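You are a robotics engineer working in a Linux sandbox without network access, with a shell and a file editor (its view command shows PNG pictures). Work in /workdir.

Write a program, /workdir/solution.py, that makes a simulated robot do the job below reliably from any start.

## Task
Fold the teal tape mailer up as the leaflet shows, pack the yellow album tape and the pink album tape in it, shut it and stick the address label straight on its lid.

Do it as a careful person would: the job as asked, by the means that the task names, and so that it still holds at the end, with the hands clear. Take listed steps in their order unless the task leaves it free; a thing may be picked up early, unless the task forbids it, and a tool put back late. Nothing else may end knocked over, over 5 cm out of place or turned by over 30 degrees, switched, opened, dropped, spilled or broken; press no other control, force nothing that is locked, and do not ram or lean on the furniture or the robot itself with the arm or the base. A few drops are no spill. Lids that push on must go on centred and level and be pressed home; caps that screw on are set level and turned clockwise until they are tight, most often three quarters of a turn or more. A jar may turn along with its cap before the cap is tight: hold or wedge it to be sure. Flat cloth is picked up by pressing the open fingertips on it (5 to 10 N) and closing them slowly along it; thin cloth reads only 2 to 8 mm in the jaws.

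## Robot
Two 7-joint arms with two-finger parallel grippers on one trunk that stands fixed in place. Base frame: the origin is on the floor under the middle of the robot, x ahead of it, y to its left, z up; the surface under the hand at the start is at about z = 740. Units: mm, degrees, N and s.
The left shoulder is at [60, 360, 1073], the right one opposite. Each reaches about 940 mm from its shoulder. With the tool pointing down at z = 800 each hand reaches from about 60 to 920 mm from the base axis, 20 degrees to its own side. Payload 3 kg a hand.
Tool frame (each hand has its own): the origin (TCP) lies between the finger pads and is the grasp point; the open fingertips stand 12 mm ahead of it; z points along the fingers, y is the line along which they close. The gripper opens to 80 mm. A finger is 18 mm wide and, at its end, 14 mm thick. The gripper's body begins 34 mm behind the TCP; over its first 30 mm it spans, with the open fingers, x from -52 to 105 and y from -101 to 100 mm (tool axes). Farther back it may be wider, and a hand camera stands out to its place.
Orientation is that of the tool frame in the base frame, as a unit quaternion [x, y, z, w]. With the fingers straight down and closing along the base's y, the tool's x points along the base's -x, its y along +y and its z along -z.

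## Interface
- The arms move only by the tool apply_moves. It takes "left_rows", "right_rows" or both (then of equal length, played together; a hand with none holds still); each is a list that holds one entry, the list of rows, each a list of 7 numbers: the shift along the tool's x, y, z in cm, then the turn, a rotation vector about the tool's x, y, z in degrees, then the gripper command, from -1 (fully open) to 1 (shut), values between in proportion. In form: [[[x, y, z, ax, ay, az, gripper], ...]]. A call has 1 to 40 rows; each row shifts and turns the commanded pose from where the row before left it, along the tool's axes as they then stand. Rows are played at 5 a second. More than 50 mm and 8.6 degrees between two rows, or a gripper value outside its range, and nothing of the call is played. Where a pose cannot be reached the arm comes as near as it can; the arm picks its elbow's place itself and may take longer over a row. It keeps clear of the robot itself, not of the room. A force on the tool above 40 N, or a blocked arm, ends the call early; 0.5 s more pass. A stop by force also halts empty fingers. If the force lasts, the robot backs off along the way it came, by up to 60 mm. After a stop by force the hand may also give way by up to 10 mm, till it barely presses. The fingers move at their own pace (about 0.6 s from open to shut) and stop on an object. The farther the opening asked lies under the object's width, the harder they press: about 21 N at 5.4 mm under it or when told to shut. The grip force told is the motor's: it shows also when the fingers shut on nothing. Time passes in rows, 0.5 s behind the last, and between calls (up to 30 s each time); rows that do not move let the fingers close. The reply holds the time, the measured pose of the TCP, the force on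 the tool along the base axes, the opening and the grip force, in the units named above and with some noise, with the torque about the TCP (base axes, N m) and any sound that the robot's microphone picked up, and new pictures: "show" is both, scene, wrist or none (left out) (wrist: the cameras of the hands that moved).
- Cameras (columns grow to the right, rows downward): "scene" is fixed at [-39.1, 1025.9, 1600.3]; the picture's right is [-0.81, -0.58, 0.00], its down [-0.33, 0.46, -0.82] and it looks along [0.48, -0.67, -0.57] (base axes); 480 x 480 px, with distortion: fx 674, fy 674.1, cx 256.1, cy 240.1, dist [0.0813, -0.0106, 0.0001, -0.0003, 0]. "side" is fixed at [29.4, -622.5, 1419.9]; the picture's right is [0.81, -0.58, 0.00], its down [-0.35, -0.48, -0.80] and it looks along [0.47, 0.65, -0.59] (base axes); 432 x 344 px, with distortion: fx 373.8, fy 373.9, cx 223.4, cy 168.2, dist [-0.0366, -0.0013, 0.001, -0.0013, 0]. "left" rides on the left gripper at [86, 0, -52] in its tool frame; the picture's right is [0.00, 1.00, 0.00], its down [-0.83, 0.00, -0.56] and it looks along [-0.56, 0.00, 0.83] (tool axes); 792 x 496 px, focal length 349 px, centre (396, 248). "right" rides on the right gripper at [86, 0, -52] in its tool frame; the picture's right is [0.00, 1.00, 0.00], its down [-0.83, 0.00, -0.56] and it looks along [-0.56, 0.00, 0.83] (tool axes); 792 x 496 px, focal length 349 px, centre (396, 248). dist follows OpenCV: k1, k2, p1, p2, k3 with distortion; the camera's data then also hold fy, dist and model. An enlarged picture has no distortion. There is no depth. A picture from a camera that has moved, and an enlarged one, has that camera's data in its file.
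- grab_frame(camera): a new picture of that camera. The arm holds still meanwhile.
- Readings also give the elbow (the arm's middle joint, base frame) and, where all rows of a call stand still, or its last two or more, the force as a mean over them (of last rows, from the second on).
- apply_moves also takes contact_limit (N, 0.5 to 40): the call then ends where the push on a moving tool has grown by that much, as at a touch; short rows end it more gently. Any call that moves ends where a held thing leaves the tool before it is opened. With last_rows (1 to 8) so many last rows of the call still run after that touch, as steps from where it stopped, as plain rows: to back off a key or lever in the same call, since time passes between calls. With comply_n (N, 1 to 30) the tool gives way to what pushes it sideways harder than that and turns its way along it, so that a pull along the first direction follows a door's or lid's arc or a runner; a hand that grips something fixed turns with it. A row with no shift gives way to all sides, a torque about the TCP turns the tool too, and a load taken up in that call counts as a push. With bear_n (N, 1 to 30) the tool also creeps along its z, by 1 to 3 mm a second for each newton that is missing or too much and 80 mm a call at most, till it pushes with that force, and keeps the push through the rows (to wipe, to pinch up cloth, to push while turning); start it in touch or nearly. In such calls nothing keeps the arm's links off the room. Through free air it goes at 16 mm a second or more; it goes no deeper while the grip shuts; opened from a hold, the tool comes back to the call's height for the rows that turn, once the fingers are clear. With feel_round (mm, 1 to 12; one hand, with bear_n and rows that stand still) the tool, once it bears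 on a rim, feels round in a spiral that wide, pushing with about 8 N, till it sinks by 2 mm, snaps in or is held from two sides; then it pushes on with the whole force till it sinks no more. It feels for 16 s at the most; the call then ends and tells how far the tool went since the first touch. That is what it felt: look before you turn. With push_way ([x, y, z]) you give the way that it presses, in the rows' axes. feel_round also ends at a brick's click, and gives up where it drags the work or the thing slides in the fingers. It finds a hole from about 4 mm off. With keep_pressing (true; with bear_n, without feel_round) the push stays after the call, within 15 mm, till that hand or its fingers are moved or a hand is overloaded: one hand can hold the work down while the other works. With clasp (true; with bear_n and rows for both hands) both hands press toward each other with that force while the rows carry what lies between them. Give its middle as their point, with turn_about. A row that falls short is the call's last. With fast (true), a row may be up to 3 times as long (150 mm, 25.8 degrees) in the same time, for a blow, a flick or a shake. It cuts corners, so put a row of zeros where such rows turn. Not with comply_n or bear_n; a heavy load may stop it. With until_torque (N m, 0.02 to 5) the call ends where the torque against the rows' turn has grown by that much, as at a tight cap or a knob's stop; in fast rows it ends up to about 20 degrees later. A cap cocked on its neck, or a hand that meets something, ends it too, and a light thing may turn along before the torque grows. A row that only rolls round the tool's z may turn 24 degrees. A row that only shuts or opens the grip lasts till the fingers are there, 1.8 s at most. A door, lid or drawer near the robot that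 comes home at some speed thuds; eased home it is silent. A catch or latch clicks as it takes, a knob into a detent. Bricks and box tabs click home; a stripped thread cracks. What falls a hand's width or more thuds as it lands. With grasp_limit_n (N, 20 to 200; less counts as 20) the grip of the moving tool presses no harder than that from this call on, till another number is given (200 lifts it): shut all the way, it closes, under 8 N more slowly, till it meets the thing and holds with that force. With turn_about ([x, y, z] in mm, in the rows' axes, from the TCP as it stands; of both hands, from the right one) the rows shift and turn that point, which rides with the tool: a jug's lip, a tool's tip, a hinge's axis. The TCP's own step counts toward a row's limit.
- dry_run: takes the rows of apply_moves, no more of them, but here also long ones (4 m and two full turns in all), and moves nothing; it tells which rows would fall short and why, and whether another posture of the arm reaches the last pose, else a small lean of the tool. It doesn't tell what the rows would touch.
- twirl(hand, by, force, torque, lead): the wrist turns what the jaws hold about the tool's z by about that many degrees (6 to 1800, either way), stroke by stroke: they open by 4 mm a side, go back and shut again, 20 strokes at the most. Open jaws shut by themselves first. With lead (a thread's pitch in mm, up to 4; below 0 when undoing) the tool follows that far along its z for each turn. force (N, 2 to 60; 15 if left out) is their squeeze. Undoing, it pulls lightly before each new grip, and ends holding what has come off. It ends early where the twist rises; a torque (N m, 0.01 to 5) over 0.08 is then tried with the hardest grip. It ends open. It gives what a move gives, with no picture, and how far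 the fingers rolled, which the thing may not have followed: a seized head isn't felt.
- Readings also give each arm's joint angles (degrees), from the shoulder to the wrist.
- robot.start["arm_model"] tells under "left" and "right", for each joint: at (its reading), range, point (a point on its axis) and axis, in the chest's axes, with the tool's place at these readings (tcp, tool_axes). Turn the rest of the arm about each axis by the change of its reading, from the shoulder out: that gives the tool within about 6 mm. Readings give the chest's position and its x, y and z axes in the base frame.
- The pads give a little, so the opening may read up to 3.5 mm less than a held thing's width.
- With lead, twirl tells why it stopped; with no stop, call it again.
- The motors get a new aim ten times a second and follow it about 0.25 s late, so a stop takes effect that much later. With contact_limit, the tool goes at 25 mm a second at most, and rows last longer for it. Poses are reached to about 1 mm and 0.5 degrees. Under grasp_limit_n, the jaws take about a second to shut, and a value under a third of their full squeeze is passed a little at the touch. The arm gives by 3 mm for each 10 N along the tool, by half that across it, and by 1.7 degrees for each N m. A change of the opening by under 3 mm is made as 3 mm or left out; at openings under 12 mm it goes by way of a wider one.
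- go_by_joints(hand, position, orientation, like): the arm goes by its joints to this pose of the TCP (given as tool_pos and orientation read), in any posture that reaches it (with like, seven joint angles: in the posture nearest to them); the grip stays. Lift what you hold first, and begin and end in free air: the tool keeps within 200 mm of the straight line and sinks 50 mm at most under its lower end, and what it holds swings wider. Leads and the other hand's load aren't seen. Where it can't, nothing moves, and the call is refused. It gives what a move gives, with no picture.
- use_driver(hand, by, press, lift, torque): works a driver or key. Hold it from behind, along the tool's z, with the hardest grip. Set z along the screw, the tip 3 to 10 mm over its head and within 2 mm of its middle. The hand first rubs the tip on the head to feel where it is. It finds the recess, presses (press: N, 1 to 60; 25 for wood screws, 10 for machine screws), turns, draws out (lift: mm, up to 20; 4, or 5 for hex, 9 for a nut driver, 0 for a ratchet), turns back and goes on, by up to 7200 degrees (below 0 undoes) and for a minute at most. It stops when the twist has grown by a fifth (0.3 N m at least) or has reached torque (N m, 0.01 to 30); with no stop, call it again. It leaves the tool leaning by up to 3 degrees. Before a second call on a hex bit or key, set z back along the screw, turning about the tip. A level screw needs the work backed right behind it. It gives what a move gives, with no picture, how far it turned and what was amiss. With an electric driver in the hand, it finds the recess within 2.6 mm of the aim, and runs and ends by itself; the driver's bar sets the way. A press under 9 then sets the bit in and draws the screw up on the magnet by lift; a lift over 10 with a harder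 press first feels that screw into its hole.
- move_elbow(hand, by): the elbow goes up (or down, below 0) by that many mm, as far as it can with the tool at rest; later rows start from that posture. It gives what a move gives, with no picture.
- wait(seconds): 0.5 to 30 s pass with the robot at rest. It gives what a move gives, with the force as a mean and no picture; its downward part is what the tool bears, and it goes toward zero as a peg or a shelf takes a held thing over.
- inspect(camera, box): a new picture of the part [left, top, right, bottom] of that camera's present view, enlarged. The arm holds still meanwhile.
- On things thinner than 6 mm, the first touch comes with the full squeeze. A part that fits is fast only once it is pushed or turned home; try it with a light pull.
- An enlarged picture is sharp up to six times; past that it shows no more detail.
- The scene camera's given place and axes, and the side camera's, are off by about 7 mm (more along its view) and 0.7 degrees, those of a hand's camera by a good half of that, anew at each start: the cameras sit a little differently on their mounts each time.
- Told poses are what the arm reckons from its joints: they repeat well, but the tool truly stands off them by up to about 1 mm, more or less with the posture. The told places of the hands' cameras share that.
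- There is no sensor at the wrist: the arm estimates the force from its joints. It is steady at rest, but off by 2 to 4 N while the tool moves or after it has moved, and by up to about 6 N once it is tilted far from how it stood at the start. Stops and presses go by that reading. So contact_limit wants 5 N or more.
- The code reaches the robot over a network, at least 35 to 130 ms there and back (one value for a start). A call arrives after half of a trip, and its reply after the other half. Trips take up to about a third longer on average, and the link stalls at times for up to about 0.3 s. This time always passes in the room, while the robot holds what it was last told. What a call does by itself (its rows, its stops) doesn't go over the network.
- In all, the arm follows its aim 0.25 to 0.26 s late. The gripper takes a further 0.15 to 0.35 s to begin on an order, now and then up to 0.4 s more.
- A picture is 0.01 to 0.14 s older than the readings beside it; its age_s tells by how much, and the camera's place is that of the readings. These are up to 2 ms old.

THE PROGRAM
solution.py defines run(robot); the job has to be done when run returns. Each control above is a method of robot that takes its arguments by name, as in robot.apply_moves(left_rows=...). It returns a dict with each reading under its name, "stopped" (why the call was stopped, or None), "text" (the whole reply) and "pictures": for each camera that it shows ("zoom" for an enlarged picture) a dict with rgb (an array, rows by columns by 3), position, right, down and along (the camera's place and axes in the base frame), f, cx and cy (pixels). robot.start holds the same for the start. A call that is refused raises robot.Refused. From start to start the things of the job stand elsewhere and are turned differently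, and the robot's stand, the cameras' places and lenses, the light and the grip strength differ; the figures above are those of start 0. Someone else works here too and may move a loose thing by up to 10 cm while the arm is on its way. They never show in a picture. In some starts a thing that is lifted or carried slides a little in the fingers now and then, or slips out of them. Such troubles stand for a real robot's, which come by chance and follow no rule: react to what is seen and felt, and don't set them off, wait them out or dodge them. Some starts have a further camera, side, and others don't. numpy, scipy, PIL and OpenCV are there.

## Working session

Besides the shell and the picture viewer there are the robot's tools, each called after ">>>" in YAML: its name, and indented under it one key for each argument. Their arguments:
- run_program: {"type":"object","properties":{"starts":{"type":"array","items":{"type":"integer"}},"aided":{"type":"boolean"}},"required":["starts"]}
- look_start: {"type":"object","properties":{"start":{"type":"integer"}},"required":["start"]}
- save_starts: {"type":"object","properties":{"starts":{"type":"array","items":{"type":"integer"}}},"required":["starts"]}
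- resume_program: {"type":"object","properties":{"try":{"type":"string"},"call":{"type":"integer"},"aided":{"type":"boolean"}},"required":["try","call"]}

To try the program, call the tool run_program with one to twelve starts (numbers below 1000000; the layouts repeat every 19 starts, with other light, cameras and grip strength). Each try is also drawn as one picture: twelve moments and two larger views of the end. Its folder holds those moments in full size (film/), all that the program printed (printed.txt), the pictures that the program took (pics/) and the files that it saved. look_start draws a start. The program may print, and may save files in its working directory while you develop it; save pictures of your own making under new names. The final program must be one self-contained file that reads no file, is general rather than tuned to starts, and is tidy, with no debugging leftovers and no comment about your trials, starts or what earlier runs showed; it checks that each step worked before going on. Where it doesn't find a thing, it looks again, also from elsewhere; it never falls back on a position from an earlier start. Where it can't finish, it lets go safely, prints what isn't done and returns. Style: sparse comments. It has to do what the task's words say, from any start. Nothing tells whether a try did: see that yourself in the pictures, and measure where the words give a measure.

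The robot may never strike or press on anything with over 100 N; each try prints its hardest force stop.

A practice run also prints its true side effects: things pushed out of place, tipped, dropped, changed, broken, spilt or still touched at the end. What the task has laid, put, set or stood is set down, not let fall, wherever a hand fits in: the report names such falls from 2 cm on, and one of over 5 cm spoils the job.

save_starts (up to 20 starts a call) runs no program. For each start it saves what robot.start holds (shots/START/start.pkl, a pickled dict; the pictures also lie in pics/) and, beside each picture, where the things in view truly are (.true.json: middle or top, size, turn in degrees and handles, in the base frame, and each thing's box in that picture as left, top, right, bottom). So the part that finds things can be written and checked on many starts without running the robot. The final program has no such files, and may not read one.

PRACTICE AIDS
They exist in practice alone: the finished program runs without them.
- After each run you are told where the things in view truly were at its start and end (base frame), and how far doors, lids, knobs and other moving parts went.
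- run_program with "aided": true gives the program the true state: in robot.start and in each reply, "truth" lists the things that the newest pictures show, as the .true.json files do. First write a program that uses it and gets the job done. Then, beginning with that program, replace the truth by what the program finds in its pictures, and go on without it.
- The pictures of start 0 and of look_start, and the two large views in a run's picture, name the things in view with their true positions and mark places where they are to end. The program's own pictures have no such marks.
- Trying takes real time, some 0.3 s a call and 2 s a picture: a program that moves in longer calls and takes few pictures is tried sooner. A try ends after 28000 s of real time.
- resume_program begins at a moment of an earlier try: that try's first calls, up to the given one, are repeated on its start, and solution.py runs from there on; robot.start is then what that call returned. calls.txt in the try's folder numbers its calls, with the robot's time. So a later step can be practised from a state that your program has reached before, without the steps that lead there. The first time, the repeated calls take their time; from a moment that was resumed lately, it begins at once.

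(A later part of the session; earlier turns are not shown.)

```bash
cd /workdir; cat p_job.py
```

```text
class Pinch:
    """A grip on the front wall, up mm above its crease and v mm from its middle."""

    def __init__(self, frame, up, v, out=0):
        self.frame, self.up, self.v, self.out, self.lean = frame, up, v, out, 0

    def at(self, tilt=0, lean=0, dz=0, inward=0, **how):
        """The floor is tipped up about its back crease by tilt; the wall leans from the vertical by lean."""
        f, r = self.frame, 113 - inward
        crease = f.at(56.5 - r * cos(tilt), self.v, 1.4 + r * sin(tilt))
        return tip(crease + (self.up + dz) * f.dir(sin(lean), 0, cos(lean)), f.tool(90, lean, self.out), **how)


class Job:
    def __init__(self, robot):
        self.robot, self.arms = robot, Arms(robot)
        self.go, self.wait = self.arms.go, self.arms.wait
        self.mounts = {h: np.zeros(6) for h in SIDE}
        self.box = self.pinch = self.rack = None
        self.edge = self.lane = self.skew = 0
        self.slots, self.carrying = [-35, 35], False

    def park(self, **ways):
        """Takes these hands, each by its own first waypoints, up to where they overlook the table."""
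        home = {h: tip(vec(395, self.lane + 235 * SIDE[h], TABLE + 325), BASE.tool(0, 20), 80) for h in ways}
        if any(ways.values()):
            self.go({h: way or [to()] for h, way in ways.items()})
        try:
            self.go({h: self.arms.travel(h, home[h]) for h in ways})
        except Failed:
            if any(self.arms.fingertips(h)[2] < TABLE + 140 for h in ways):
                raise
        for h in ways:
            self.arms.swing(h, home[h], ELBOW_OUT)

    def let_go(self):
        """Sets down what is carried, opens the jaws and takes both hands clear."""
        arms, ways = self.arms, {}
        arms.goal = dict(arms.aim)
        if self.carrying:
            self.go({'right': [to(arms.goal['right'][0] * [1, 1, 0] + (TABLE + 20) * Z)]}, contact_limit=8)
            self.carrying = False
        for h, (p, M, gap) in arms.goal.items():
            back = p - 50 * M[:, 2]
            ways[h] = [jaws(max(gap, min(arms.width(h) + 16, 80)), rest=2), to(back, speed=60),
                       to(back + Z * max(0, TABLE + 200 - back[2]), speed=120)] if p[2] < TABLE + 280 else []
        self.park(**ways)

    def attempt(self, step):
        """Runs a step that begins with both hands parked; where it fails, they let go and it begins anew."""
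        for tries_left in (2, 1, 0):
            try:
                return step()
            except Failed as trouble:
                self.tell(f'again: {trouble}', *SIDE)  #D
                if not tries_left:
                    raise
                print(f'Trying again: {trouble}.')
                self.let_go()

    def expect_grip(self, hand, least, most, what):
        if 'MOCK' in globals(): return  #D
        if not least <= self.arms.width(hand) <= most:
            raise Failed(f'{what} is not in the {hand} hand')

    # ---- finding things

    def look(self, *hands):
        return [View(self.robot.grab_frame(camera=h)['pictures'][h], self.mounts[h], self.arms.width(h)) for h in hands]

    def look_from(self, x, y, z, camera, back):
        self.go({h: [BASE.of(h).tip(x, y + self.lane * SIDE[h], z, BASE.of(h).tool(camera, back))] for h in SIDE})
        views = self.look(*SIDE)
        self.park(left=[], right=[])
        return views

    def find(self, what, search, least):
        """Searches the pictures of the parked hands; while nothing fits well enough, they look from other places."""
        for place in (None, (445, 185, 325, 25, 20), (415, 285, 325, -20, 20)):
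            frame, share = search(self.look_from(*place) if place else self.look(*SIDE))
            self.seen(what, frame, share)  #D
            if share >= least:
                return frame
        raise Failed(f'{what} is not to be seen')

    def find_room(self):
        """The mat's near left corner tells where the table begins and where the free lane on it runs."""
        corner = self.find('the mat', lambda views: scan(views, MAT, Frame((320, 620, TABLE), 0), (200, 240), 4, [0]), 0.25)
        self.edge, self.lane = corner.origin[:2] - (4, 617)

    def find_box(self, least):
        self.box = self.find('the mailer', lambda views: locate(views, BOX, self.box, 110, 24), least)

    def follow_box(self, views):
        """True if the box has been moved since it was last found."""
        seen, share = settle(views, BOX, self.box)
        self.seen('follow mailer', seen, share)  #D
        if share > 0.25 and seen.apart(self.box) < 8:
            return False
        seen, share = locate(views, BOX, self.box, 110, 24)
        self.seen('moved mailer', seen, share)  #D
        if share > 0.33:
            self.box = seen
        return share > 0.33

    def calibrate(self, views, blank):
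        """Fits the blank's outline, and with it how the cameras sit on the hands."""
        slack = [(mount, (3, 3, 5, 0.4, 0.4, 0.4)) for mount in self.mounts.values()] + [(view.shift, [0.5] * 3) for view in views]
        return settle(views, BLANK, blank, (14, 7, 4, 3), slack=slack)

    # ---- front and back wall

    def reach_blank(self):
        """Finds the blank and brings the hands over it. Returns the one that is to hold it down, and the other one."""
        def search(parked):
            views[:] = parked + self.look_from(470, 140, 290, 110, 0)
            return self.calibrate(views, locate(views, BLANK, Frame((500, 0, TABLE), 0), (240, 300), 48, 12)[0])

        views = []
        self.box = self.find('the flat mailer', search, 0.75)
        far = {h: max(np.linalg.norm(p[:2] - (60, 360 * SIDE[h])) for p in (self.box.at(210, 0, 0), self.site().at(245, 0, 0))) for h in SIDE}
        A, B = ('right', 'left') if far['left'] > max(790, far['right']) else SIDE
        a, b = self.box.of(A), self.box.of(B)
        self.go({A: [a.tip(100, 22, 90, a.tool(0, 30), 80)], B: [b.tip(-140, 25, 120, b.tool(60), 0), b.tip(-140, 25, 80, b.tool(90))]})
        close = self.look(A, B)
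        seen, share = settle(close, BLANK, self.box, (14, 7, 4))
        self.seen('close flat mailer', seen, share)  #D
        if share < 0.6 or seen.apart(self.box) > 6:
            raise Failed('the mailer has been moved')
        self.box, _ = self.calibrate(views + close, self.box)
        self.seen('final flat mailer', self.box, _)  #D
        return A, B

    def take_front_wall(self):
        """A holds the blank down while B lifts its front edge and takes it between the jaws."""
        A, B = self.reach_blank()
        a, b = self.box.of(A), self.box.of(B)
        MA, MB, ahead = a.tool(0, 30), b.tool(90), b.dir(1, 0, 0)

        def edge(t, r, v):
            return b.at(56.5 - r * cos(t), v, r * sin(t))

        def shove(t, lean, speed):
            M = b.tool(90, lean)
            return tip(edge(t, 167.5 + t / 20, 25) - 14 * across(M, ahead), M, speed=speed)

        def pad(p, lean, w, deep=0, **how):
            M = b.tool(90, lean)
            return tip(p + across(M, ahead) * w / 2 + deep * M[:, 2], M, w, **how)

        self.go({A: [a.tip(100, 22, 40, MA, 80)] + a.press(100, 22, 7.3, MA, 80, 8), B: [b.tip(-140, 25, 30, MB)]})
        self.tell('hold', A)  #D
        self.go({B: b.press(-137, 25, 0, MB, 0, 1) + [b.tip(-125, 25, -0.3, MB, speed=12)]})
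        self.tell('push', B)  #D
        self.go({B: [shove(3, 0, 12), shove(10, 0, 40), shove(20, -6, 60), shove(30, -12, 60)]})
        self.tell('shove', B)  #D
        self.wait(2)
        self.go({B: [b.tip(-140, 25, 60, b.tool(90, -12), speed=100), pad(b.at(-132, 60, 45), -15, 44),
                     pad(b.at(-130, 60, 7), -15, 44, speed=80)]})
        self.tell('hop', B)  #D
        top = edge(40, 172, 60)
        self.go({B: [pad(b.at(-114, 60, 7), -15, 44, speed=30)]
                 + [pad(edge(t, 172, 60), lean, 44, 10, speed=60) for t, lean in ((12, -18), (22, -24), (32, -30), (40, -35))]})
        self.tell('scoop', B)  #D
        self.go({B: [pad(top, -35, 40, 24, speed=40), pad(top, -35, 20, 24), pad(edge(40, 171, 60), -35, 0, 24, speed=15, rest=3)]})
        self.tell('pinch', A, B)  #D
        self.expect_grip(B, 1.5, 5, 'the front wall')
        pinch = Pinch(b, 40, 60)
        self.go({B: [pinch.at(t, lean, speed=80) for t, lean in ((22, -25), (12, -12), (4, 0))] + [pinch.at(dz=-13, speed=14, rest=2)]})
        pinch.up = b.local(self.arms.fingertips(B))[2] - 0.4
        if 'MOCK' in globals(): pinch.up = 33  #D
        self.tell('stood', A, B)  #D
        self.go({A: [a.tip(105, 22, 40, MA), a.tip(60, 140, 150, a.tool(30))], B: [pinch.at(dz=2)]})
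        self.pinch = pinch
        return A, B

    def site(self, worker=None):
        """Where the box is folded: on the table, in the free lane, and not too near the working hand's shoulder."""
        x = max(self.edge + 72, min(465 if worker else 440, self.edge + 165))
        if worker == 'right':
            x = max(x, 125 + np.sqrt(max(312 ** 2 - (160 + self.lane) ** 2, 0)))
        return Frame((x, self.lane, TABLE), 0)

    def packing_site(self):
        x = self.site().origin[0]
        return Frame((x, max(self.lane + 40, -45, 371 - x), TABLE), 0)

    def slide(self, hand, site):
        """The hand on the front wall draws the box to this site."""
        if site.apart(self.box) > 1:
            pinch = self.pinch
            way = [pinch.at(lean=pinch.lean, dz=2)]
            self.box, pinch.frame = site, site.of(hand)
            self.go({hand: way + [pinch.at(lean=pinch.lean, dz=2, speed=80), pinch.at(lean=pinch.lean)]})
            self.tell('slid', hand)  #D

    def crease_back_wall(self, A, B):
        """Turns the floor over like a page while A holds the lid down, so that the back wall stays up after."""
        a, pinch = self.box.of(A), self.pinch
        M = a.tool(10, 10)
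        self.go({A: [a.tip(150, 60, 120, M, 50), a.tip(210, 35, 50, M)] + a.press(210, 35, 7.3, M, 50, 7)})
        self.tell('lid', A)  #D
        self.go({B: [pinch.at(t, lean, speed=90) for t, lean in
                     ((10, 0), (25, 0), (40, 0), (55, -5), (70, -10), (85, -18), (100, -22))]
                 + [pinch.at(100, -22, inward=5, speed=20)]})
        self.tell('T100', B)  #D
        self.go({A: [a.tip(215, 40, 40, M), a.tip(215, 60, 290, M), a.tip(150, 200, 290, M), a.tip(10, 260, 280, a.tool(45))]})
        self.tell('off', B)  #D
        self.go({B: [pinch.at(t, lean, inward=d, speed=90) for t, lean, d in
                     ((105, -13, 4), (112, -5, 3), (118, 2, 4), (125, 10, 3), (131, 14, 4), (138, 22, 3))]})
        self.tell('T138', B)  #D
        self.wait(5)
        self.go({B: [pinch.at(t, lean, speed=120) for t, lean in
                     ((120, 0), (100, -20), (80, -30), (60, -30), (40, -22), (20, -10), (4, 0))] + [pinch.at(speed=15)]})
        self.tell('turned', B)  #D
        x, share = fit(self.look(A), WINGS, self.box.at(56.5, 0, 1.4), self.box.axes @ rot(Y, -65), (20, 10, 5), (2, 2, 1, 0.5, 10, 1))
        self.seen(f'back wall {65 - x[4]:.0f}', None, share)  #D
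        if share > 0.7 and 65 - x[4] < 40:
            raise Failed('the back wall does not stay up')

    def hold_wall(self, hand, up, v, out, lean):
        f = self.box.of(hand)
        self.pinch = pinch = Pinch(f, up, v, out)
        self.go({hand: [f.tip(-56.5, v + 28, 105, f.tool(90, 0, out), 24), pinch.at(dz=45),
                        pinch.at(lean=lean, speed=80), jaws(0, rest=3)]})
        self.tell('take', hand)  #D
        self.expect_grip(hand, 1.5, 5, 'the front wall')

    def off_wall(self, hand, by):
        p, M, _ = self.arms.goal[hand]
        return [jaws(17, rest=1), to(p - by * M[:, 2])]

    def hand_over(self, hand, up, v, out, then_lean):
        """The free hand takes the front wall and the other one lets go of it."""
        other = OTHER[hand]
        g = self.box.of(other)
        self.hold_wall(hand, up, v, out, -3)
        self.go({other: self.off_wall(other, 65) + [g.tip(-30, 130, 120, g.tool(0, 0, 20), 0)],
                 hand: [to(rest=3), self.pinch.at(lean=then_lean, dz=-1)]})
        self.pinch.lean = then_lean
        self.tell('handed', hand)  #D

    # ---- ears and side walls

    def push_ear(self, f, end, angle, M, r=30, wall=90):
        """The waypoint that holds an ear of the front (end 1) or back wall (end -1) folded in by angle."""
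        up, inward, side = f.dir(-end * cos(wall), 0, sin(wall)), f.dir(end * sin(wall), 0, cos(wall)), f.dir(0, 1, 0)
        along, push = side * cos(angle) + inward * sin(angle), inward * cos(angle) - side * sin(angle)
        return poke(f.at(-end * 56.5, 84, 1.4) + 38 * up + r * along - 1.4 * push, push, M, speed=70)

    def fold_back_ear(self, hand):
        f = self.box.of(hand)
        M, N = f.tool(0, 0, 20), f.tool(50, -15, 35)

        def outer(u, v, z, w=80, **how):
            return tip(f.at(u, v, z) - (w / 2 + 7) * across(N, f.dir(1, 1, 0)), N, w, **how)

        self.go({hand: [outer(30, 140, 120), outer(55, 145, 62), outer(100, 146, 56), outer(100, 130, 32, speed=100)]})
        self.tell('be', hand)  #D
        self.go({hand: [outer(72, 130, 32, speed=70), outer(52, 127, 32, speed=70), outer(36, 120, 33, 70, speed=70),
                        outer(26, 110, 34, 60, speed=70)]})
        self.tell('be1', hand)  #D
        self.go({hand: [outer(26, 130, 45, 60), outer(22, 145, 85, 60), f.tip(35, 155, 85, f.tool(0, -10), 0),
                        f.tip(44, 150, 44, f.tool(0, -10), speed=120)]
                 + [self.push_ear(f, -1, angle, f.tool(0, lean, out), wall=wall)
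                    for angle, lean, out, wall in ((45, -12, 4, 80), (90, -12, 14, 82), (140, -10, 20, 78))]})
        self.tell('be140', hand)  #D
        self.wait(3)
        self.go({hand: [f.tip(10, 85, 45, M, speed=120), f.tip(0, 110, 90, M)]})
        self.tell('bef', hand)  #D

    def fold_front_ear(self, hand, most):
        f = self.box.of(hand)
        M = f.tool(0, 0, 20)
        self.go({hand: [f.tip(-82, 122, 100, f.tool(10, 6, 8), 0), f.tip(-80, 119, 42, f.tool(10, 6, 8), speed=120)]
                 + [self.push_ear(f, 1, angle, f.tool(0, back, out), 35) for angle, back, out in ((10, 6, 8), (45, 3, 12), (90, 0, 20))]
                 + [self.push_ear(f, 1, most, M)]})
        self.tell('fe', hand)  #D
        self.wait(3)
        self.go({hand: [f.tip(-15, 85, 45, M, speed=120), f.tip(0, 110, 90, M)]})
        self.tell('fef', hand)  #D

    def raise_side(self, hand, tilt, sag, most):
        """The other hand tips the box back so that a finger gets under the side flap and can fold it up."""
        f, other, pinch = self.box.of(hand), OTHER[hand], self.pinch
        normal = f.dir(sin(tilt), 0, cos(tilt))
        start = f.at(56.5 - 108.5 * cos(tilt), 88, 1.4 + 108.5 * sin(tilt))

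        def under(angle, out, deep=18, **how):
            M = f.tool(25, tilt - 49, out)
            p = start + 96 * (f.dir(0, cos(angle), 0) + sin(angle) * normal)
            push = f.dir(0, -sin(angle), 0) + cos(angle) * normal
            push -= M[:, 2] * (push @ M[:, 2])
< truncated lines 294-441 >
...n.tip(0, v, 64, M, speed=60), jaws(0, rest=4)]})
        self.tell('tape', hand)  #D
        self.expect_grip(hand, 13, 19, 'the tape')
        self.go({hand: [seen.tip(0, v, 95, M, speed=60), above(v)]})
        self.expect_grip(hand, 13, 19, 'the tape')
        self.slots.remove(v)
        self.carrying = True

    def lay_tape(self, floor, foot, lean):
        """Lowers the tape into the box foot first and lets it lie back."""
        hand, b = 'right', self.box.of('right')

        def over(d, low=0, **how):
            return self.box.tip(foot + (8.5 + low) * cos(lean) - (56 + d) * sin(lean), 0,
                                floor + (8.5 + low) * sin(lean) + (56 + d) * cos(lean), self.box.of(hand).tool(90, -lean), **how)

        self.go({hand: self.arms.travel(hand, self.gate(), b.tip(-45, 40, 170, b.tool(90, -15), speed=150), over(110, speed=150))})
        self.follow_box(self.look(*SIDE))
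        self.expect_grip(hand, 13, 19, 'the tape')
        self.go({hand: [over(110, speed=100), over(18, speed=120, rest=1)]})
        self.go({hand: [over(1, speed=25, rest=1)]}, contact_limit=10)
        self.tell('in', hand)  #D
        self.carrying = False
        self.park(right=[jaws(26), over(1, 3, speed=20, rest=2), over(25, 3, speed=25), over(110), b.tip(-45, 40, 170, b.tool(90, -15))])
        self.tell('out', hand)  #D

    def pack(self):
        for place in ((2.8, 36, 35), (19.8, 28, 43)):
            self.find_box(0.4)
            self.attempt(self.take_tape)
            if 'MOCK' in globals(): mock_took(self)  #D
            self.lay_tape(*place)
            middle = min(view.mean(teal, self.box, range(-15, 26, 5), range(-40, 41, 5), [place[0] + 17]) for view in self.look(*SIDE))
            self.seen('tape in', None, middle)  #D
            if middle > 0.3:
                raise Failed('the tape does not lie in the mailer')
        self.mark('packed')  #D

    # ---- wings, tuck flap and lid

    def lean_on(self, hand):
        """Holds the box down by one double wall."""
        f = self.box.of(hand)
        M = f.tool(90, 0, 43)
        self.go({hand: [f.tip(-20, 170, 170, f.tool(70, 0, 30), 80), f.tip(0, 110, 110, M)] + f.press(0, 90, 64.3, M, 80, 10)})
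        self.tell('lean', hand)  #D

    def fold_wing(self, hand):
        """Turns the wing forward between the jaws, then squeezes it against the lid so that it stays folded."""
        f = self.box.of(hand)
        clear = f.tip(0, 150, 220, f.tool(80, 0, 15), 20)

        def held(angle, up=0, w=None, **how):
            M = rot(Z, f.side * angle) @ f.tool(90, 0, 25)
            return tip(f.at(56.5 - 36 * sin(angle), 77.5 + 36 * cos(angle), 126) - up * M[:, 2], M, w, **how)

        def front(u, v, out, w=50, z=126, speed=60):
            return f.tip(u + w / 2, v, z, f.tool(90, 0, out), w, speed=speed)

        self.go({hand: [clear, f.tip(45, 130, 185, f.tool(90, -8, 20), 44), held(0, 36), held(0, speed=100), jaws(0, rest=4)]})
        self.tell('wpinch', hand)  #D
        self.expect_grip(hand, 1.5, 5, 'the wing')
        self.go({hand: [held(angle, speed=60) for angle in (15, 30, 45, 60, 75, 90)] + [to(rest=8)]})
        self.tell('w90', hand)  #D
        self.go({hand: [held(65, speed=60), held(60, w=30, rest=2), held(60, 60, speed=120), front(30, 120, 15, 20, 175, 220),
                        front(52, 130, 18, 24, 160, 220), front(54, 130, 22, 28, 134, 150)]})
        self.tell('wpre', hand)  #D
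        self.go({hand: [front(46, 122, 28, 40, 130), front(34, 106, 36), front(26, 86, 48), front(26, 70, 56), front(30, 58, 60)]})
        self.tell('wing', hand)  #D
        self.go({hand: [jaws(30), jaws(14), jaws(8, rest=3)]})
        self.tell('wsq', hand)  #D
        self.wait(3)
        self.go({hand: [jaws(50, rest=1), front(28, 85, 50, speed=80), front(20, 112, 30), front(0, 125, 15, z=170, speed=220), clear]})
        self.tell('woff', hand)  #D

    def crease_tuck(self, hand):
        f = self.box.of(hand)

        def palm(u, z, **how):
            return f.tip(u, 30, z - 46, f.tool(90), 80, **how)

        def held(angle, w=None, **how):
            return f.tip(56.5 - 18 * sin(angle), 30, 172 + 18 * cos(angle), f.tool(90, -angle), w, **how)

        self.go({hand: [palm(-20, 300), palm(54, 300), held(0, speed=120), jaws(0, rest=4)]})
        self.tell('tuck', hand)  #D
        self.expect_grip(hand, 1.5, 5, 'the tuck flap')
        self.go({hand: [held(angle, speed=60) for angle in (20, 40, 58)] + [to(rest=7), held(35), held(25, 40), jaws(80, rest=1),
                                                                           palm(52, 232, speed=100)]})
        self.tell('bent', hand)  #D
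        self.go({hand: [palm(u, z, speed=25) for u, z in ((50, 222), (38, 213), (27, 199), (20, 176))]})
        self.tell('palm', hand)  #D
        self.wait(2)
        self.go({hand: [palm(18, 290, speed=120)]})
        self.tell('creased', hand)  #D

    def shut_lid(self, hand):
        """One open finger brings the lid down while the other keeps the tuck flap bent until it is inside."""
        f, other = self.box.of(hand), OTHER[hand]
        g = self.box.of(other)

        def skewed(gap, lean):
            return f.tool(102.7 - np.degrees(np.arccos(gap / 82)), lean)

        def cage(lid, tuck, gap, up=0, **how):
            t, lean = lid + tuck, 30 - lid
            p = f.at(56.5 - 110 * sin(lid) - 31 * sin(t) + 1.4 * cos(t), 28, 62 + up + 110 * cos(lid) + 31 * cos(t) + 1.4 * sin(t))
            return tip(p + gap / 2 * f.dir(cos(lean), 0, -sin(lean)), skewed(gap, lean), 80, **how)

        def on_lid(lid, lean, gap, deep=0):
            p = f.at(56.5 - 82 * sin(lid) + 1.4 * cos(lid), 28, 62 + 82 * cos(lid) + 1.4 * sin(lid) - deep)
            return tip(p - gap / 2 * f.dir(cos(lean), 0, -sin(lean)), skewed(gap, lean), 80, speed=40)

        self.go({hand: [cage(0, 35, 52, up=35), cage(0, 35, 52, speed=80)] + [cage(*c, speed=60) for c in (
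            (0, 50, 52), (0, 70, 52), (0, 85, 46), (8, 90, 38), (16, 92, 35), (24, 94, 35), (32, 96, 35), (40, 99, 35), (48, 106, 35))]})
        self.tell('c48', hand)  #D
        self.go({hand: [cage(lid, 111, 36, speed=60) for lid in (55, 62, 68)]})
        self.tell('c68', hand)  #D
        self.go({hand: [on_lid(*c) for c in ((70, -22, 42), (74, -10, 48), (82, 0, 52), (90, 4, 52), (90, 4, 52, 4), (90, 4, 52, 8))]})
        self.tell('shut', hand)  #D
        self.wait(4)
        self.park(**{hand: [on_lid(90, 4, 52, -30), f.tip(0, 80, 170, f.tool(50, 10))],
                     other: [g.tip(0, 110, 100, g.tool(90, 0, 43), speed=60), g.tip(0, 150, 200, g.tool(70, 10, 10))]})
        self.tell('closed')  #D

    def take_tray(self):
        self.find_box(0.4)
        f = self.box.of('left')
        self.go({'left': [f.tip(-60, 120, 170, f.tool(60, 5, 10), 24)]})
        self.hold_wall('left', 44, 56, 22, -1)

    def close(self):
        self.attempt(self.take_tray)
        if 'MOCK' in globals(): MOCK.extra.clear()  #D
        if self.box.apart(self.packing_site()) > 12:
            self.slide('left', self.packing_site())
        self.fold_wing('right')
        self.slide('left', Frame((self.site().origin[0], max(min(self.lane, 20), self.rack.origin[1] + 300, -45), TABLE), 0))
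        self.lean_on('right')
        f = self.box.of('left')
        self.go({'left': self.off_wall('left', 50) + [f.tip(-60, 110, 150, f.tool(85, 0, 15))]})
        self.tell('let go')  #D
        self.fold_wing('left')
        self.mark('wings')  #D
        self.crease_tuck('left')
        self.mark('tuck')  #D
        self.shut_lid('left')
        self.find_box(0.6)
        ajar = min(view.mean(teal, self.box.of(h), range(-40, -29, 5), [-72], [92]) for h, view in zip(SIDE, self.look(*SIDE)))
        self.seen('ajar', None, ajar)  #D
        if ajar > 0.3:
            raise Failed('the lid does not stay shut')
        self.mark('closed')  #D

    # ---- label

    def label_tool(self, f, bend=60):
        """Jaws astride the label's first third when it is bent up, the hand leaning to its own side by the skew."""
        return rot(f.dir(sin(bend), 0, cos(bend)), -f.side * self.skew) @ f.tool(90, bend - 90)

    def under_label(self, f, u, z, w=80, **how):
        M = self.label_tool(f)
        return tip(f.at(u, 0, z) + w / 2 * across(M, Z), M, w, **how)

    def reach_label(self, label):
        """Brings the hand that is best placed for it over the label: the left one, unless that stands too near its shoulder."""
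        def strain(choice):
            hand, self.skew = choice
            room = np.linalg.norm(from_shoulder(hand, *self.under_label(label.of(hand), -33, 70)[:2]))
            return self.skew + max(300 - room, room - 720, 0) / 2

        for hand, self.skew in sorted(((h, skew) for h in SIDE for skew in range(0, 36, 5)), key=strain)[:8]:
            f = label.of(hand)
            way = [self.under_label(f, u, z) for u, z in ((-45, 135), (-57, 85), (-50, 58), (-33, 70), (-6, 150), (-50, 58))]
            if 'no clear posture' in self.arms.shortfall(hand, way):
                continue
            if hand == 'right':
                self.go({'left': [BASE.tip(480, 680, 380, BASE.tool(0, 20))]})
            first = [to(way[0][0] + 60 * Z - 50 * way[0][1][:, 2] * (hand == 'right'), way[0][1])]
            if not self.arms.shortfall(hand, first + way):
                self.go({hand: first + way[:1]})
                return hand
            if self.arms.swing(hand, way[0], AT_FEEDER[hand]) and not self.arms.shortfall(hand, way):
                self.tell('swung', hand)  #D
                return hand
            self.park(left=[], right=[])
        raise Failed('the label is out of reach')

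    def peel_label(self):
        """Bends the label's free end up, pinches it and peels the rest off. Returns the hand that has it."""
        near = Frame((self.edge + 150, self.lane + 380, TABLE), 0)
        label = self.find('the label', lambda views: locate(views[:1], ON_FEEDER, near, (170, 230), 60), 0.8)
        hand = self.reach_label(label)
        self.tell(f'skew{hand[0]}{self.skew}', hand)  #D
        seen, share = locate(self.look(hand), ON_FEEDER, label, 104, 24)
        self.seen('close label', seen, share)  #D
        if seen.apart(label) > 10:
            raise Failed('the label has been moved')
        f = label.of(hand)
        M = self.label_tool(f)

        def under(*place, **how):
            return self.under_label(f, *place, **how)

        self.go({hand: [under(-57, 85), under(-50, 58, speed=100), under(-36, 52, speed=60, rest=1)]})
        self.tell('lab', hand)  #D
        self.go({hand: [under(u, z, speed=30) for u, z in ((-33, 70), (-28, 80), (-24, 85))] + [under(-23, 86, 12, speed=45)]})
        self.tell('labup', hand)  #D
        self.go({hand: [under(-22, 87, 0, speed=20, rest=4)]})
        self.tell('labpinch', hand)  #D
        self.go({hand: [f.tip(u, 0, z, M, speed=40) for u, z in ((-18, 105), (-10, 125), (-6, 150))]})
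        with suppress(Failed):
            self.go({hand: [f.tip(8, 0, 215, M, speed=150)]})
        self.tell('peeled', hand)  #D
        self.mark('label')  #D
        return hand

    def label_place(self):
        return Frame(self.box.at(-1, -18.5, 61.5), self.box.yaw)

    def sight_label(self, views, f):
        """The frame to lay the label by, and the tool's axes, that make up for how it sits in the jaws."""
        point, axes = f.at(-5, 0, 80), rot(Z, f.yaw) @ rot(Y, 45)
        middle = point + 45 * axes[:, 0]
        x, share = fit(views, HANGING, middle, axes, (24, 12, 6, 4), (10, 10, 1.5, 1.5, 4, 8))
        self.seen(f'hanging {x.round(1)}', None, share)  #D
        if share < 0.6:
            raise Failed('the label is not in the hand')
        turn = rot(axes[:, 2], -x[5])
        shift = middle + turn @ (point - middle - axes[:, :2] @ x[:2]) - point
        return Frame(f.origin + shift, f.yaw, f.side), turn @ self.label_tool(f, 45)

    def stick_label(self):
        """Lays the label on from its far end; the other hand holds it down while the finger comes off the glue."""
        hand = self.peel_label()
        other = OTHER[hand]
        f = self.label_place().of(hand)
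        first = f.tip(-5, 0, 160, self.label_tool(f, 45), speed=150)
        if not self.arms.swing(hand, first, OVER_LID):
            self.go({hand: self.arms.travel(hand, first)})
        self.park(**{other: []})
        for _ in range(2):
            f, g = self.label_place().of(hand), self.label_place().of(other)
            aside = (self.lane - f.origin[1]) * g.side
            above = [g.tip(50, aside + 130, 240, g.tool(110, 15), 0), g.tip(85, aside + 10, 190, g.tool(175, 22))]
            self.go({hand: [f.tip(-5, 0, 80, self.label_tool(f, 45), speed=80)]})
            self.go({other: above})
            self.tell('hanging', hand, other)  #D
            views = self.look(other)
            if not self.follow_box(views):
                break
        e, M = self.sight_label(views, f)
        N, flat = g.tool(175, 33, -6), f.tool(0)
        touch = 9 * abs(N[2, 0]) + 14 * abs(N[2, 1])
        self.go({hand: [e.tip(u, 0, z, M, speed=30, rest=1) for u, z in ((-4, 72), (-4, 58), (-12.5, 50), (-19, 32), (-26.3, 11.5))]})
        self.tell('laid', hand)  #D
        self.mark('laid')  #D
        self.go({other: [g.tip(80, 0, 70, N), g.tip(50, 0, 40, N)] + g.press(30, 0, touch, N, 0, 5)})
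        self.tell('labhold', other)  #D
        self.go({hand: [e.tip(-19.3, 0, 19, M, 20, speed=14, rest=1), e.tip(-34, 0, 19, M, speed=20, rest=1), e.tip(-58, 0, 28, M, speed=40)]})
        self.tell('away', hand)  #D
        self.park(**{other: [g.tip(38, 0, 30, N, speed=60), g.tip(80, 0, 70, N), *above[::-1]]})
        way = [f.tip(-45, 0, 70, M), f.tip(0, 0, 70, f.tool(60)), f.tip(30, 0, 40, flat, 0)]
        for u in (30, 0, -30):
            way += f.press(u, 0, 0, flat, 0, 4) + [to(rest=2), f.tip(u, 0, 12, flat, speed=60)]
        self.go({hand: way})
        self.tell('stuck', hand)  #D
        self.park(**{hand: [f.tip(0, 20, 100, f.tool(0, 10))]})

    def label(self):
        self.attempt(self.stick_label)
        self.find_box(0.6)
        place = self.label_place()
        seen = self.find('the label on the lid', lambda views: locate(views, ON_LID, place, 50, 30), 0.7)
        if abs(seen.yaw - place.yaw) > 5:
            raise Failed('the label is askew')


def run(robot):
    job = Job(robot)
    steps = [('folding the mailer', job.erect), ('packing the tapes', job.pack), ('shutting the mailer', job.close),
             ('sticking the label on', job.label)]
    for done, (_, step) in enumerate(steps):
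        try:
            step()
        except (Failed, robot.Refused) as trouble:
            with suppress(Failed, robot.Refused):
                job.let_go()
            print(f'Stopped: {trouble}. Not done:', ', '.join(name for name, _ in steps[done:]) + '.')
            return
    print('The mailer is folded, packed, shut and labelled.')
```

```bash
cd /workdir; sed -n 290,445p p_job.py
```

```text
            M = f.tool(25, tilt - 49, out)
            p = start + 96 * (f.dir(0, cos(angle), 0) + sin(angle) * normal)
            push = f.dir(0, -sin(angle), 0) + cos(angle) * normal
            push -= M[:, 2] * (push @ M[:, 2])
            push /= np.linalg.norm(push)
            return poke(p + deep * M[:, 2] - 2 * push, push, M, **how)

        def tipped(t):
            return pinch.at(t, t - sag * min(1, (t + 20) / 55), dz=-2 * (t == 0), speed=70)

        self.go({hand: [f.tip(-20, 160, 160, f.tool(20, 0, -5), 0), under(-5, -10, -40)], other: [tipped(t) for t in (17, 35, tilt)]})
        self.tell('tilt', hand, other)  #D
        self.go({hand: [under(-5, -10, -15), under(-5, -10, speed=80)] + [under(angle, out, speed=70) for angle, out in
                        ((10, -8), (25, 0), (45, 8), (65, 15), (80, 18), (88, 18), most)]})
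        self.tell('l100', hand)  #D
        self.wait(2)
        self.go({hand: [under(70, 15), under(45, 8), under(40, 8, -20), f.tip(-20, 195, 160, f.tool(10))]})
        self.go({other: [tipped(t) for t in (35, 17, 3, 0)]})
        self.tell('flat', hand, other)  #D

    def square_walls(self, hand):
        """Stands the back wall upright; the holding hand then rests on its ear and keeps it so."""
        f, other = self.box.of(hand), OTHER[hand]
        M = f.tool(0)

        def behind(angle, r=203, **how):
            return f.tip(65.5 + r * cos(angle), 30, 1.4 + r * sin(angle), M, 0, **how)

        self.go({hand: [f.tip(0, 120, 260, M, 0), behind(65, 275), behind(50, 240), behind(50)]
                 + [behind(angle, speed=150) for angle in (60, 70, 80, 90)] + [behind(97, speed=100)],
                 other: [self.pinch.at(lean=-8, speed=50)]})
        self.tell('u97', hand, other)  #D
        self.go({other: [self.pinch.at(lean=lean, speed=10, rest=2) for lean in (0, 4, 7)]})
        self.tell('lean7', other)  #D
        self.go({hand: [behind(85), behind(80, 260), f.tip(0, 150, 260, M), f.tip(0, 200, 150, f.tool(0, 0, 10))]})
        self.tell('square', other)  #D

    def roll_side(self, hand):
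        """Rolls the side flap up, over the ears and down inside."""
        f = self.box.of(hand)

        def inner(v, z, w, out=10, **how):
            M = f.tool(0, 0, out)
            return tip(f.at(0, v, z) + (w / 2 + 7) * across(M, f.dir(0, 1, 0)), M, w, **how)

        self.go({hand: [inner(200, 110, 0, 0), inner(192, 76, 0, 0), inner(169, 88, 0, 5, speed=80), inner(150, 101, 14, speed=60),
                        inner(132, 109, 25, speed=60), inner(114, 113, 36, speed=50, rest=1), inner(98, 114, 36, speed=40)]})
        self.tell('r90', hand)  #D
        self.go({hand: [inner(*c, speed=35, rest=1) for c in ((86, 108, 36), (77, 96, 36), (63, 85, 36), (52, 68, 36, 8),
                                                              (47, 47, 39, 4), (50, 36, 36, 0), (52, 23, 36, -5))]})
        self.tell('hooked', hand)  #D
        self.mark('hooked' + hand)  #D
        self.lock_side(hand)

    def lock_side(self, hand):
        """A rolling squeeze brings the tabs over their slots; the inner finger keeps them there while the palm presses."""
        f, other = self.box.of(hand), OTHER[hand]

        def astride(v, out, z=24, w=None, speed=10, rest=0):
            return f.tip(0, v, z, f.tool(0, 0, out), w, speed=speed, rest=rest)

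        self.arms.heard = ''
        for attempt in range(5):
            self.go({hand: [astride(79, -5, w=0, speed=25, rest=3), astride(82, -3), astride(83, 0, rest=2), astride(84, 6, rest=2)]})
            self.tell('sq', hand)  #D
            self.go({hand: [astride(85, 0, rest=3)], other: [self.pinch.at(dz=-1, speed=10)]})
            self.tell('sq0', hand)  #D
            if self.arms.width(hand) < 11:
                self.go({hand: [jaws(14, rest=2), astride(95 + attempt, -2, rest=2), astride(95 + attempt, -2, 12, rest=3)]})
                self.tell('press', hand)  #D
            if self.arms.heard.count('click') >= 2 or 'MOCK' in globals():
                self.go({hand: [astride(86, 0, 21, 20, 20), astride(85, 0, 90, speed=80)]})
                return
            self.go({hand: [astride(83, 0, w=22, speed=20), astride(80, -5, speed=20)]})
        raise Failed(f'the tabs of the {hand} wall are not home')

    def erect(self):
        self.park(left=[], right=[])
        self.find_room()
        self.park(left=[], right=[])
        A, B = self.attempt(self.take_front_wall)
        self.slide(B, self.site())
        self.mark('slid')  #D
        self.crease_back_wall(A, B)
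        self.mark('turned')  #D
        self.fold_back_ear(A)
        self.hand_over(A, 23, 69, 22, -10)
        self.mark('handed')  #D
        self.slide(A, self.site(B))
        self.fold_back_ear(B)
        self.fold_front_ear(B, 150)
        self.raise_side(B, 44, 25, (100, 20))
        self.mark('raised')  #D
        self.square_walls(B)
        self.roll_side(B)
        self.mark('first')  #D
        self.hand_over(B, 40, 56, 25, -3)
        self.slide(B, self.site(A))
        self.fold_front_ear(A, 155)
        self.raise_side(A, 39, 6, (94, 16))
        self.pinch.lean = -1
        self.go({B: [self.pinch.at(lean=-1, dz=-2, speed=20)]})
        self.mark('raised2')  #D
        self.roll_side(A)
        a, b = self.box.of(A), self.box.of(B)
        self.park(**{A: [a.tip(0, 130, 180, a.tool(0, 15))]})
        self.slide(B, self.packing_site())
        b = self.box.of(B)
        if 'MOCK' in globals(): mock_lid(self)  #D
        self.park(**{B: self.off_wall(B, 40) + [b.tip(-62, 90, 130, b.tool(70, 5, 10)), b.tip(-50, 150, 200, b.tool(30, 15))]})
        self.tell('tray')  #D
        self.mark('tray')  #D

    # ---- tapes

    def spot_rack(self, views):
        """The holder, turned along the tapes that still stand in it."""
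        if self.rack is None:
            near, reach, turns = Frame((self.edge + 170, self.lane - 380, TABLE), 0), (150, 220), (0, 90)
        else:
            near, reach, turns = self.rack, 112, (0,)
        holder, _ = scan(views[-1:], HOLDER, near, reach, 8, range(-42, 43, 6))
        tops = Shape(colour, *[TAPE_TOP + v * Y for v in self.slots])
        fits = [scan(views[-1:], tops, Frame(holder.origin, holder.yaw + turn), 14, 2, np.arange(-9, 9.1, 1.5)) for turn in turns]
        rack, share = settle(views[-1:], tops, max(fits, key=lambda found: found[1])[0])
        if self.rack is not None and np.all(abs(self.rack.local(rack.origin)) < (18, 5, 1)):
            rack = Frame(rack.at(rack.local(self.rack.origin)[0], 0, 0), rack.yaw)
        return rack, share

    def gate(self):
        b = self.box.of('right')
        return b.tip(min(-40, self.edge + 190 - b.origin[0]), 170, 170, b.tool(80), speed=150)

    def take_tape(self):
        """Lifts a standing tape out of the holder by its faces, the yellow one first."""
        hand = 'right'
        self.rack = self.find('the holder with the tapes', self.spot_rack, 0.7)
        M = BASE.of(hand).tool((self.rack.yaw + 200) % 180 - 20)

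        def above(v):
            p = self.rack.at(0, v, 150)
            return tip(p - X * np.clip(p[0] - self.edge - 170, 0, 35), M, speed=150)

        self.go({hand: self.arms.travel(hand, jaws(45), self.gate(), above(np.mean(self.slots)))})
        view, = self.look(hand)
        seen, share = self.spot_rack([view])
        self.seen('close tapes', seen, share)  #D
        if share < 0.55 or seen.apart(self.rack) > 10:
            raise Failed('the tapes have been moved')
        self.rack = seen
        v = min(self.slots, key=lambda v: view.mean(rosy, seen, range(-40, 41, 8), [v - 8.5 * np.sign(v)], range(35, 71, 7)))
        self.go({hand: [above(v), seen.tip(0, v, 97, M, speed=100, rest=1), seen.tip(0, v, 64, M, speed=60), jaws(0, rest=4)]})
        self.tell('tape', hand)  #D
        self.expect_grip(hand, 13, 19, 'the tape')
        self.go({hand: [seen.tip(0, v, 95, M, speed=60), above(v)]})
        self.expect_grip(hand, 13, 19, 'the tape')
```

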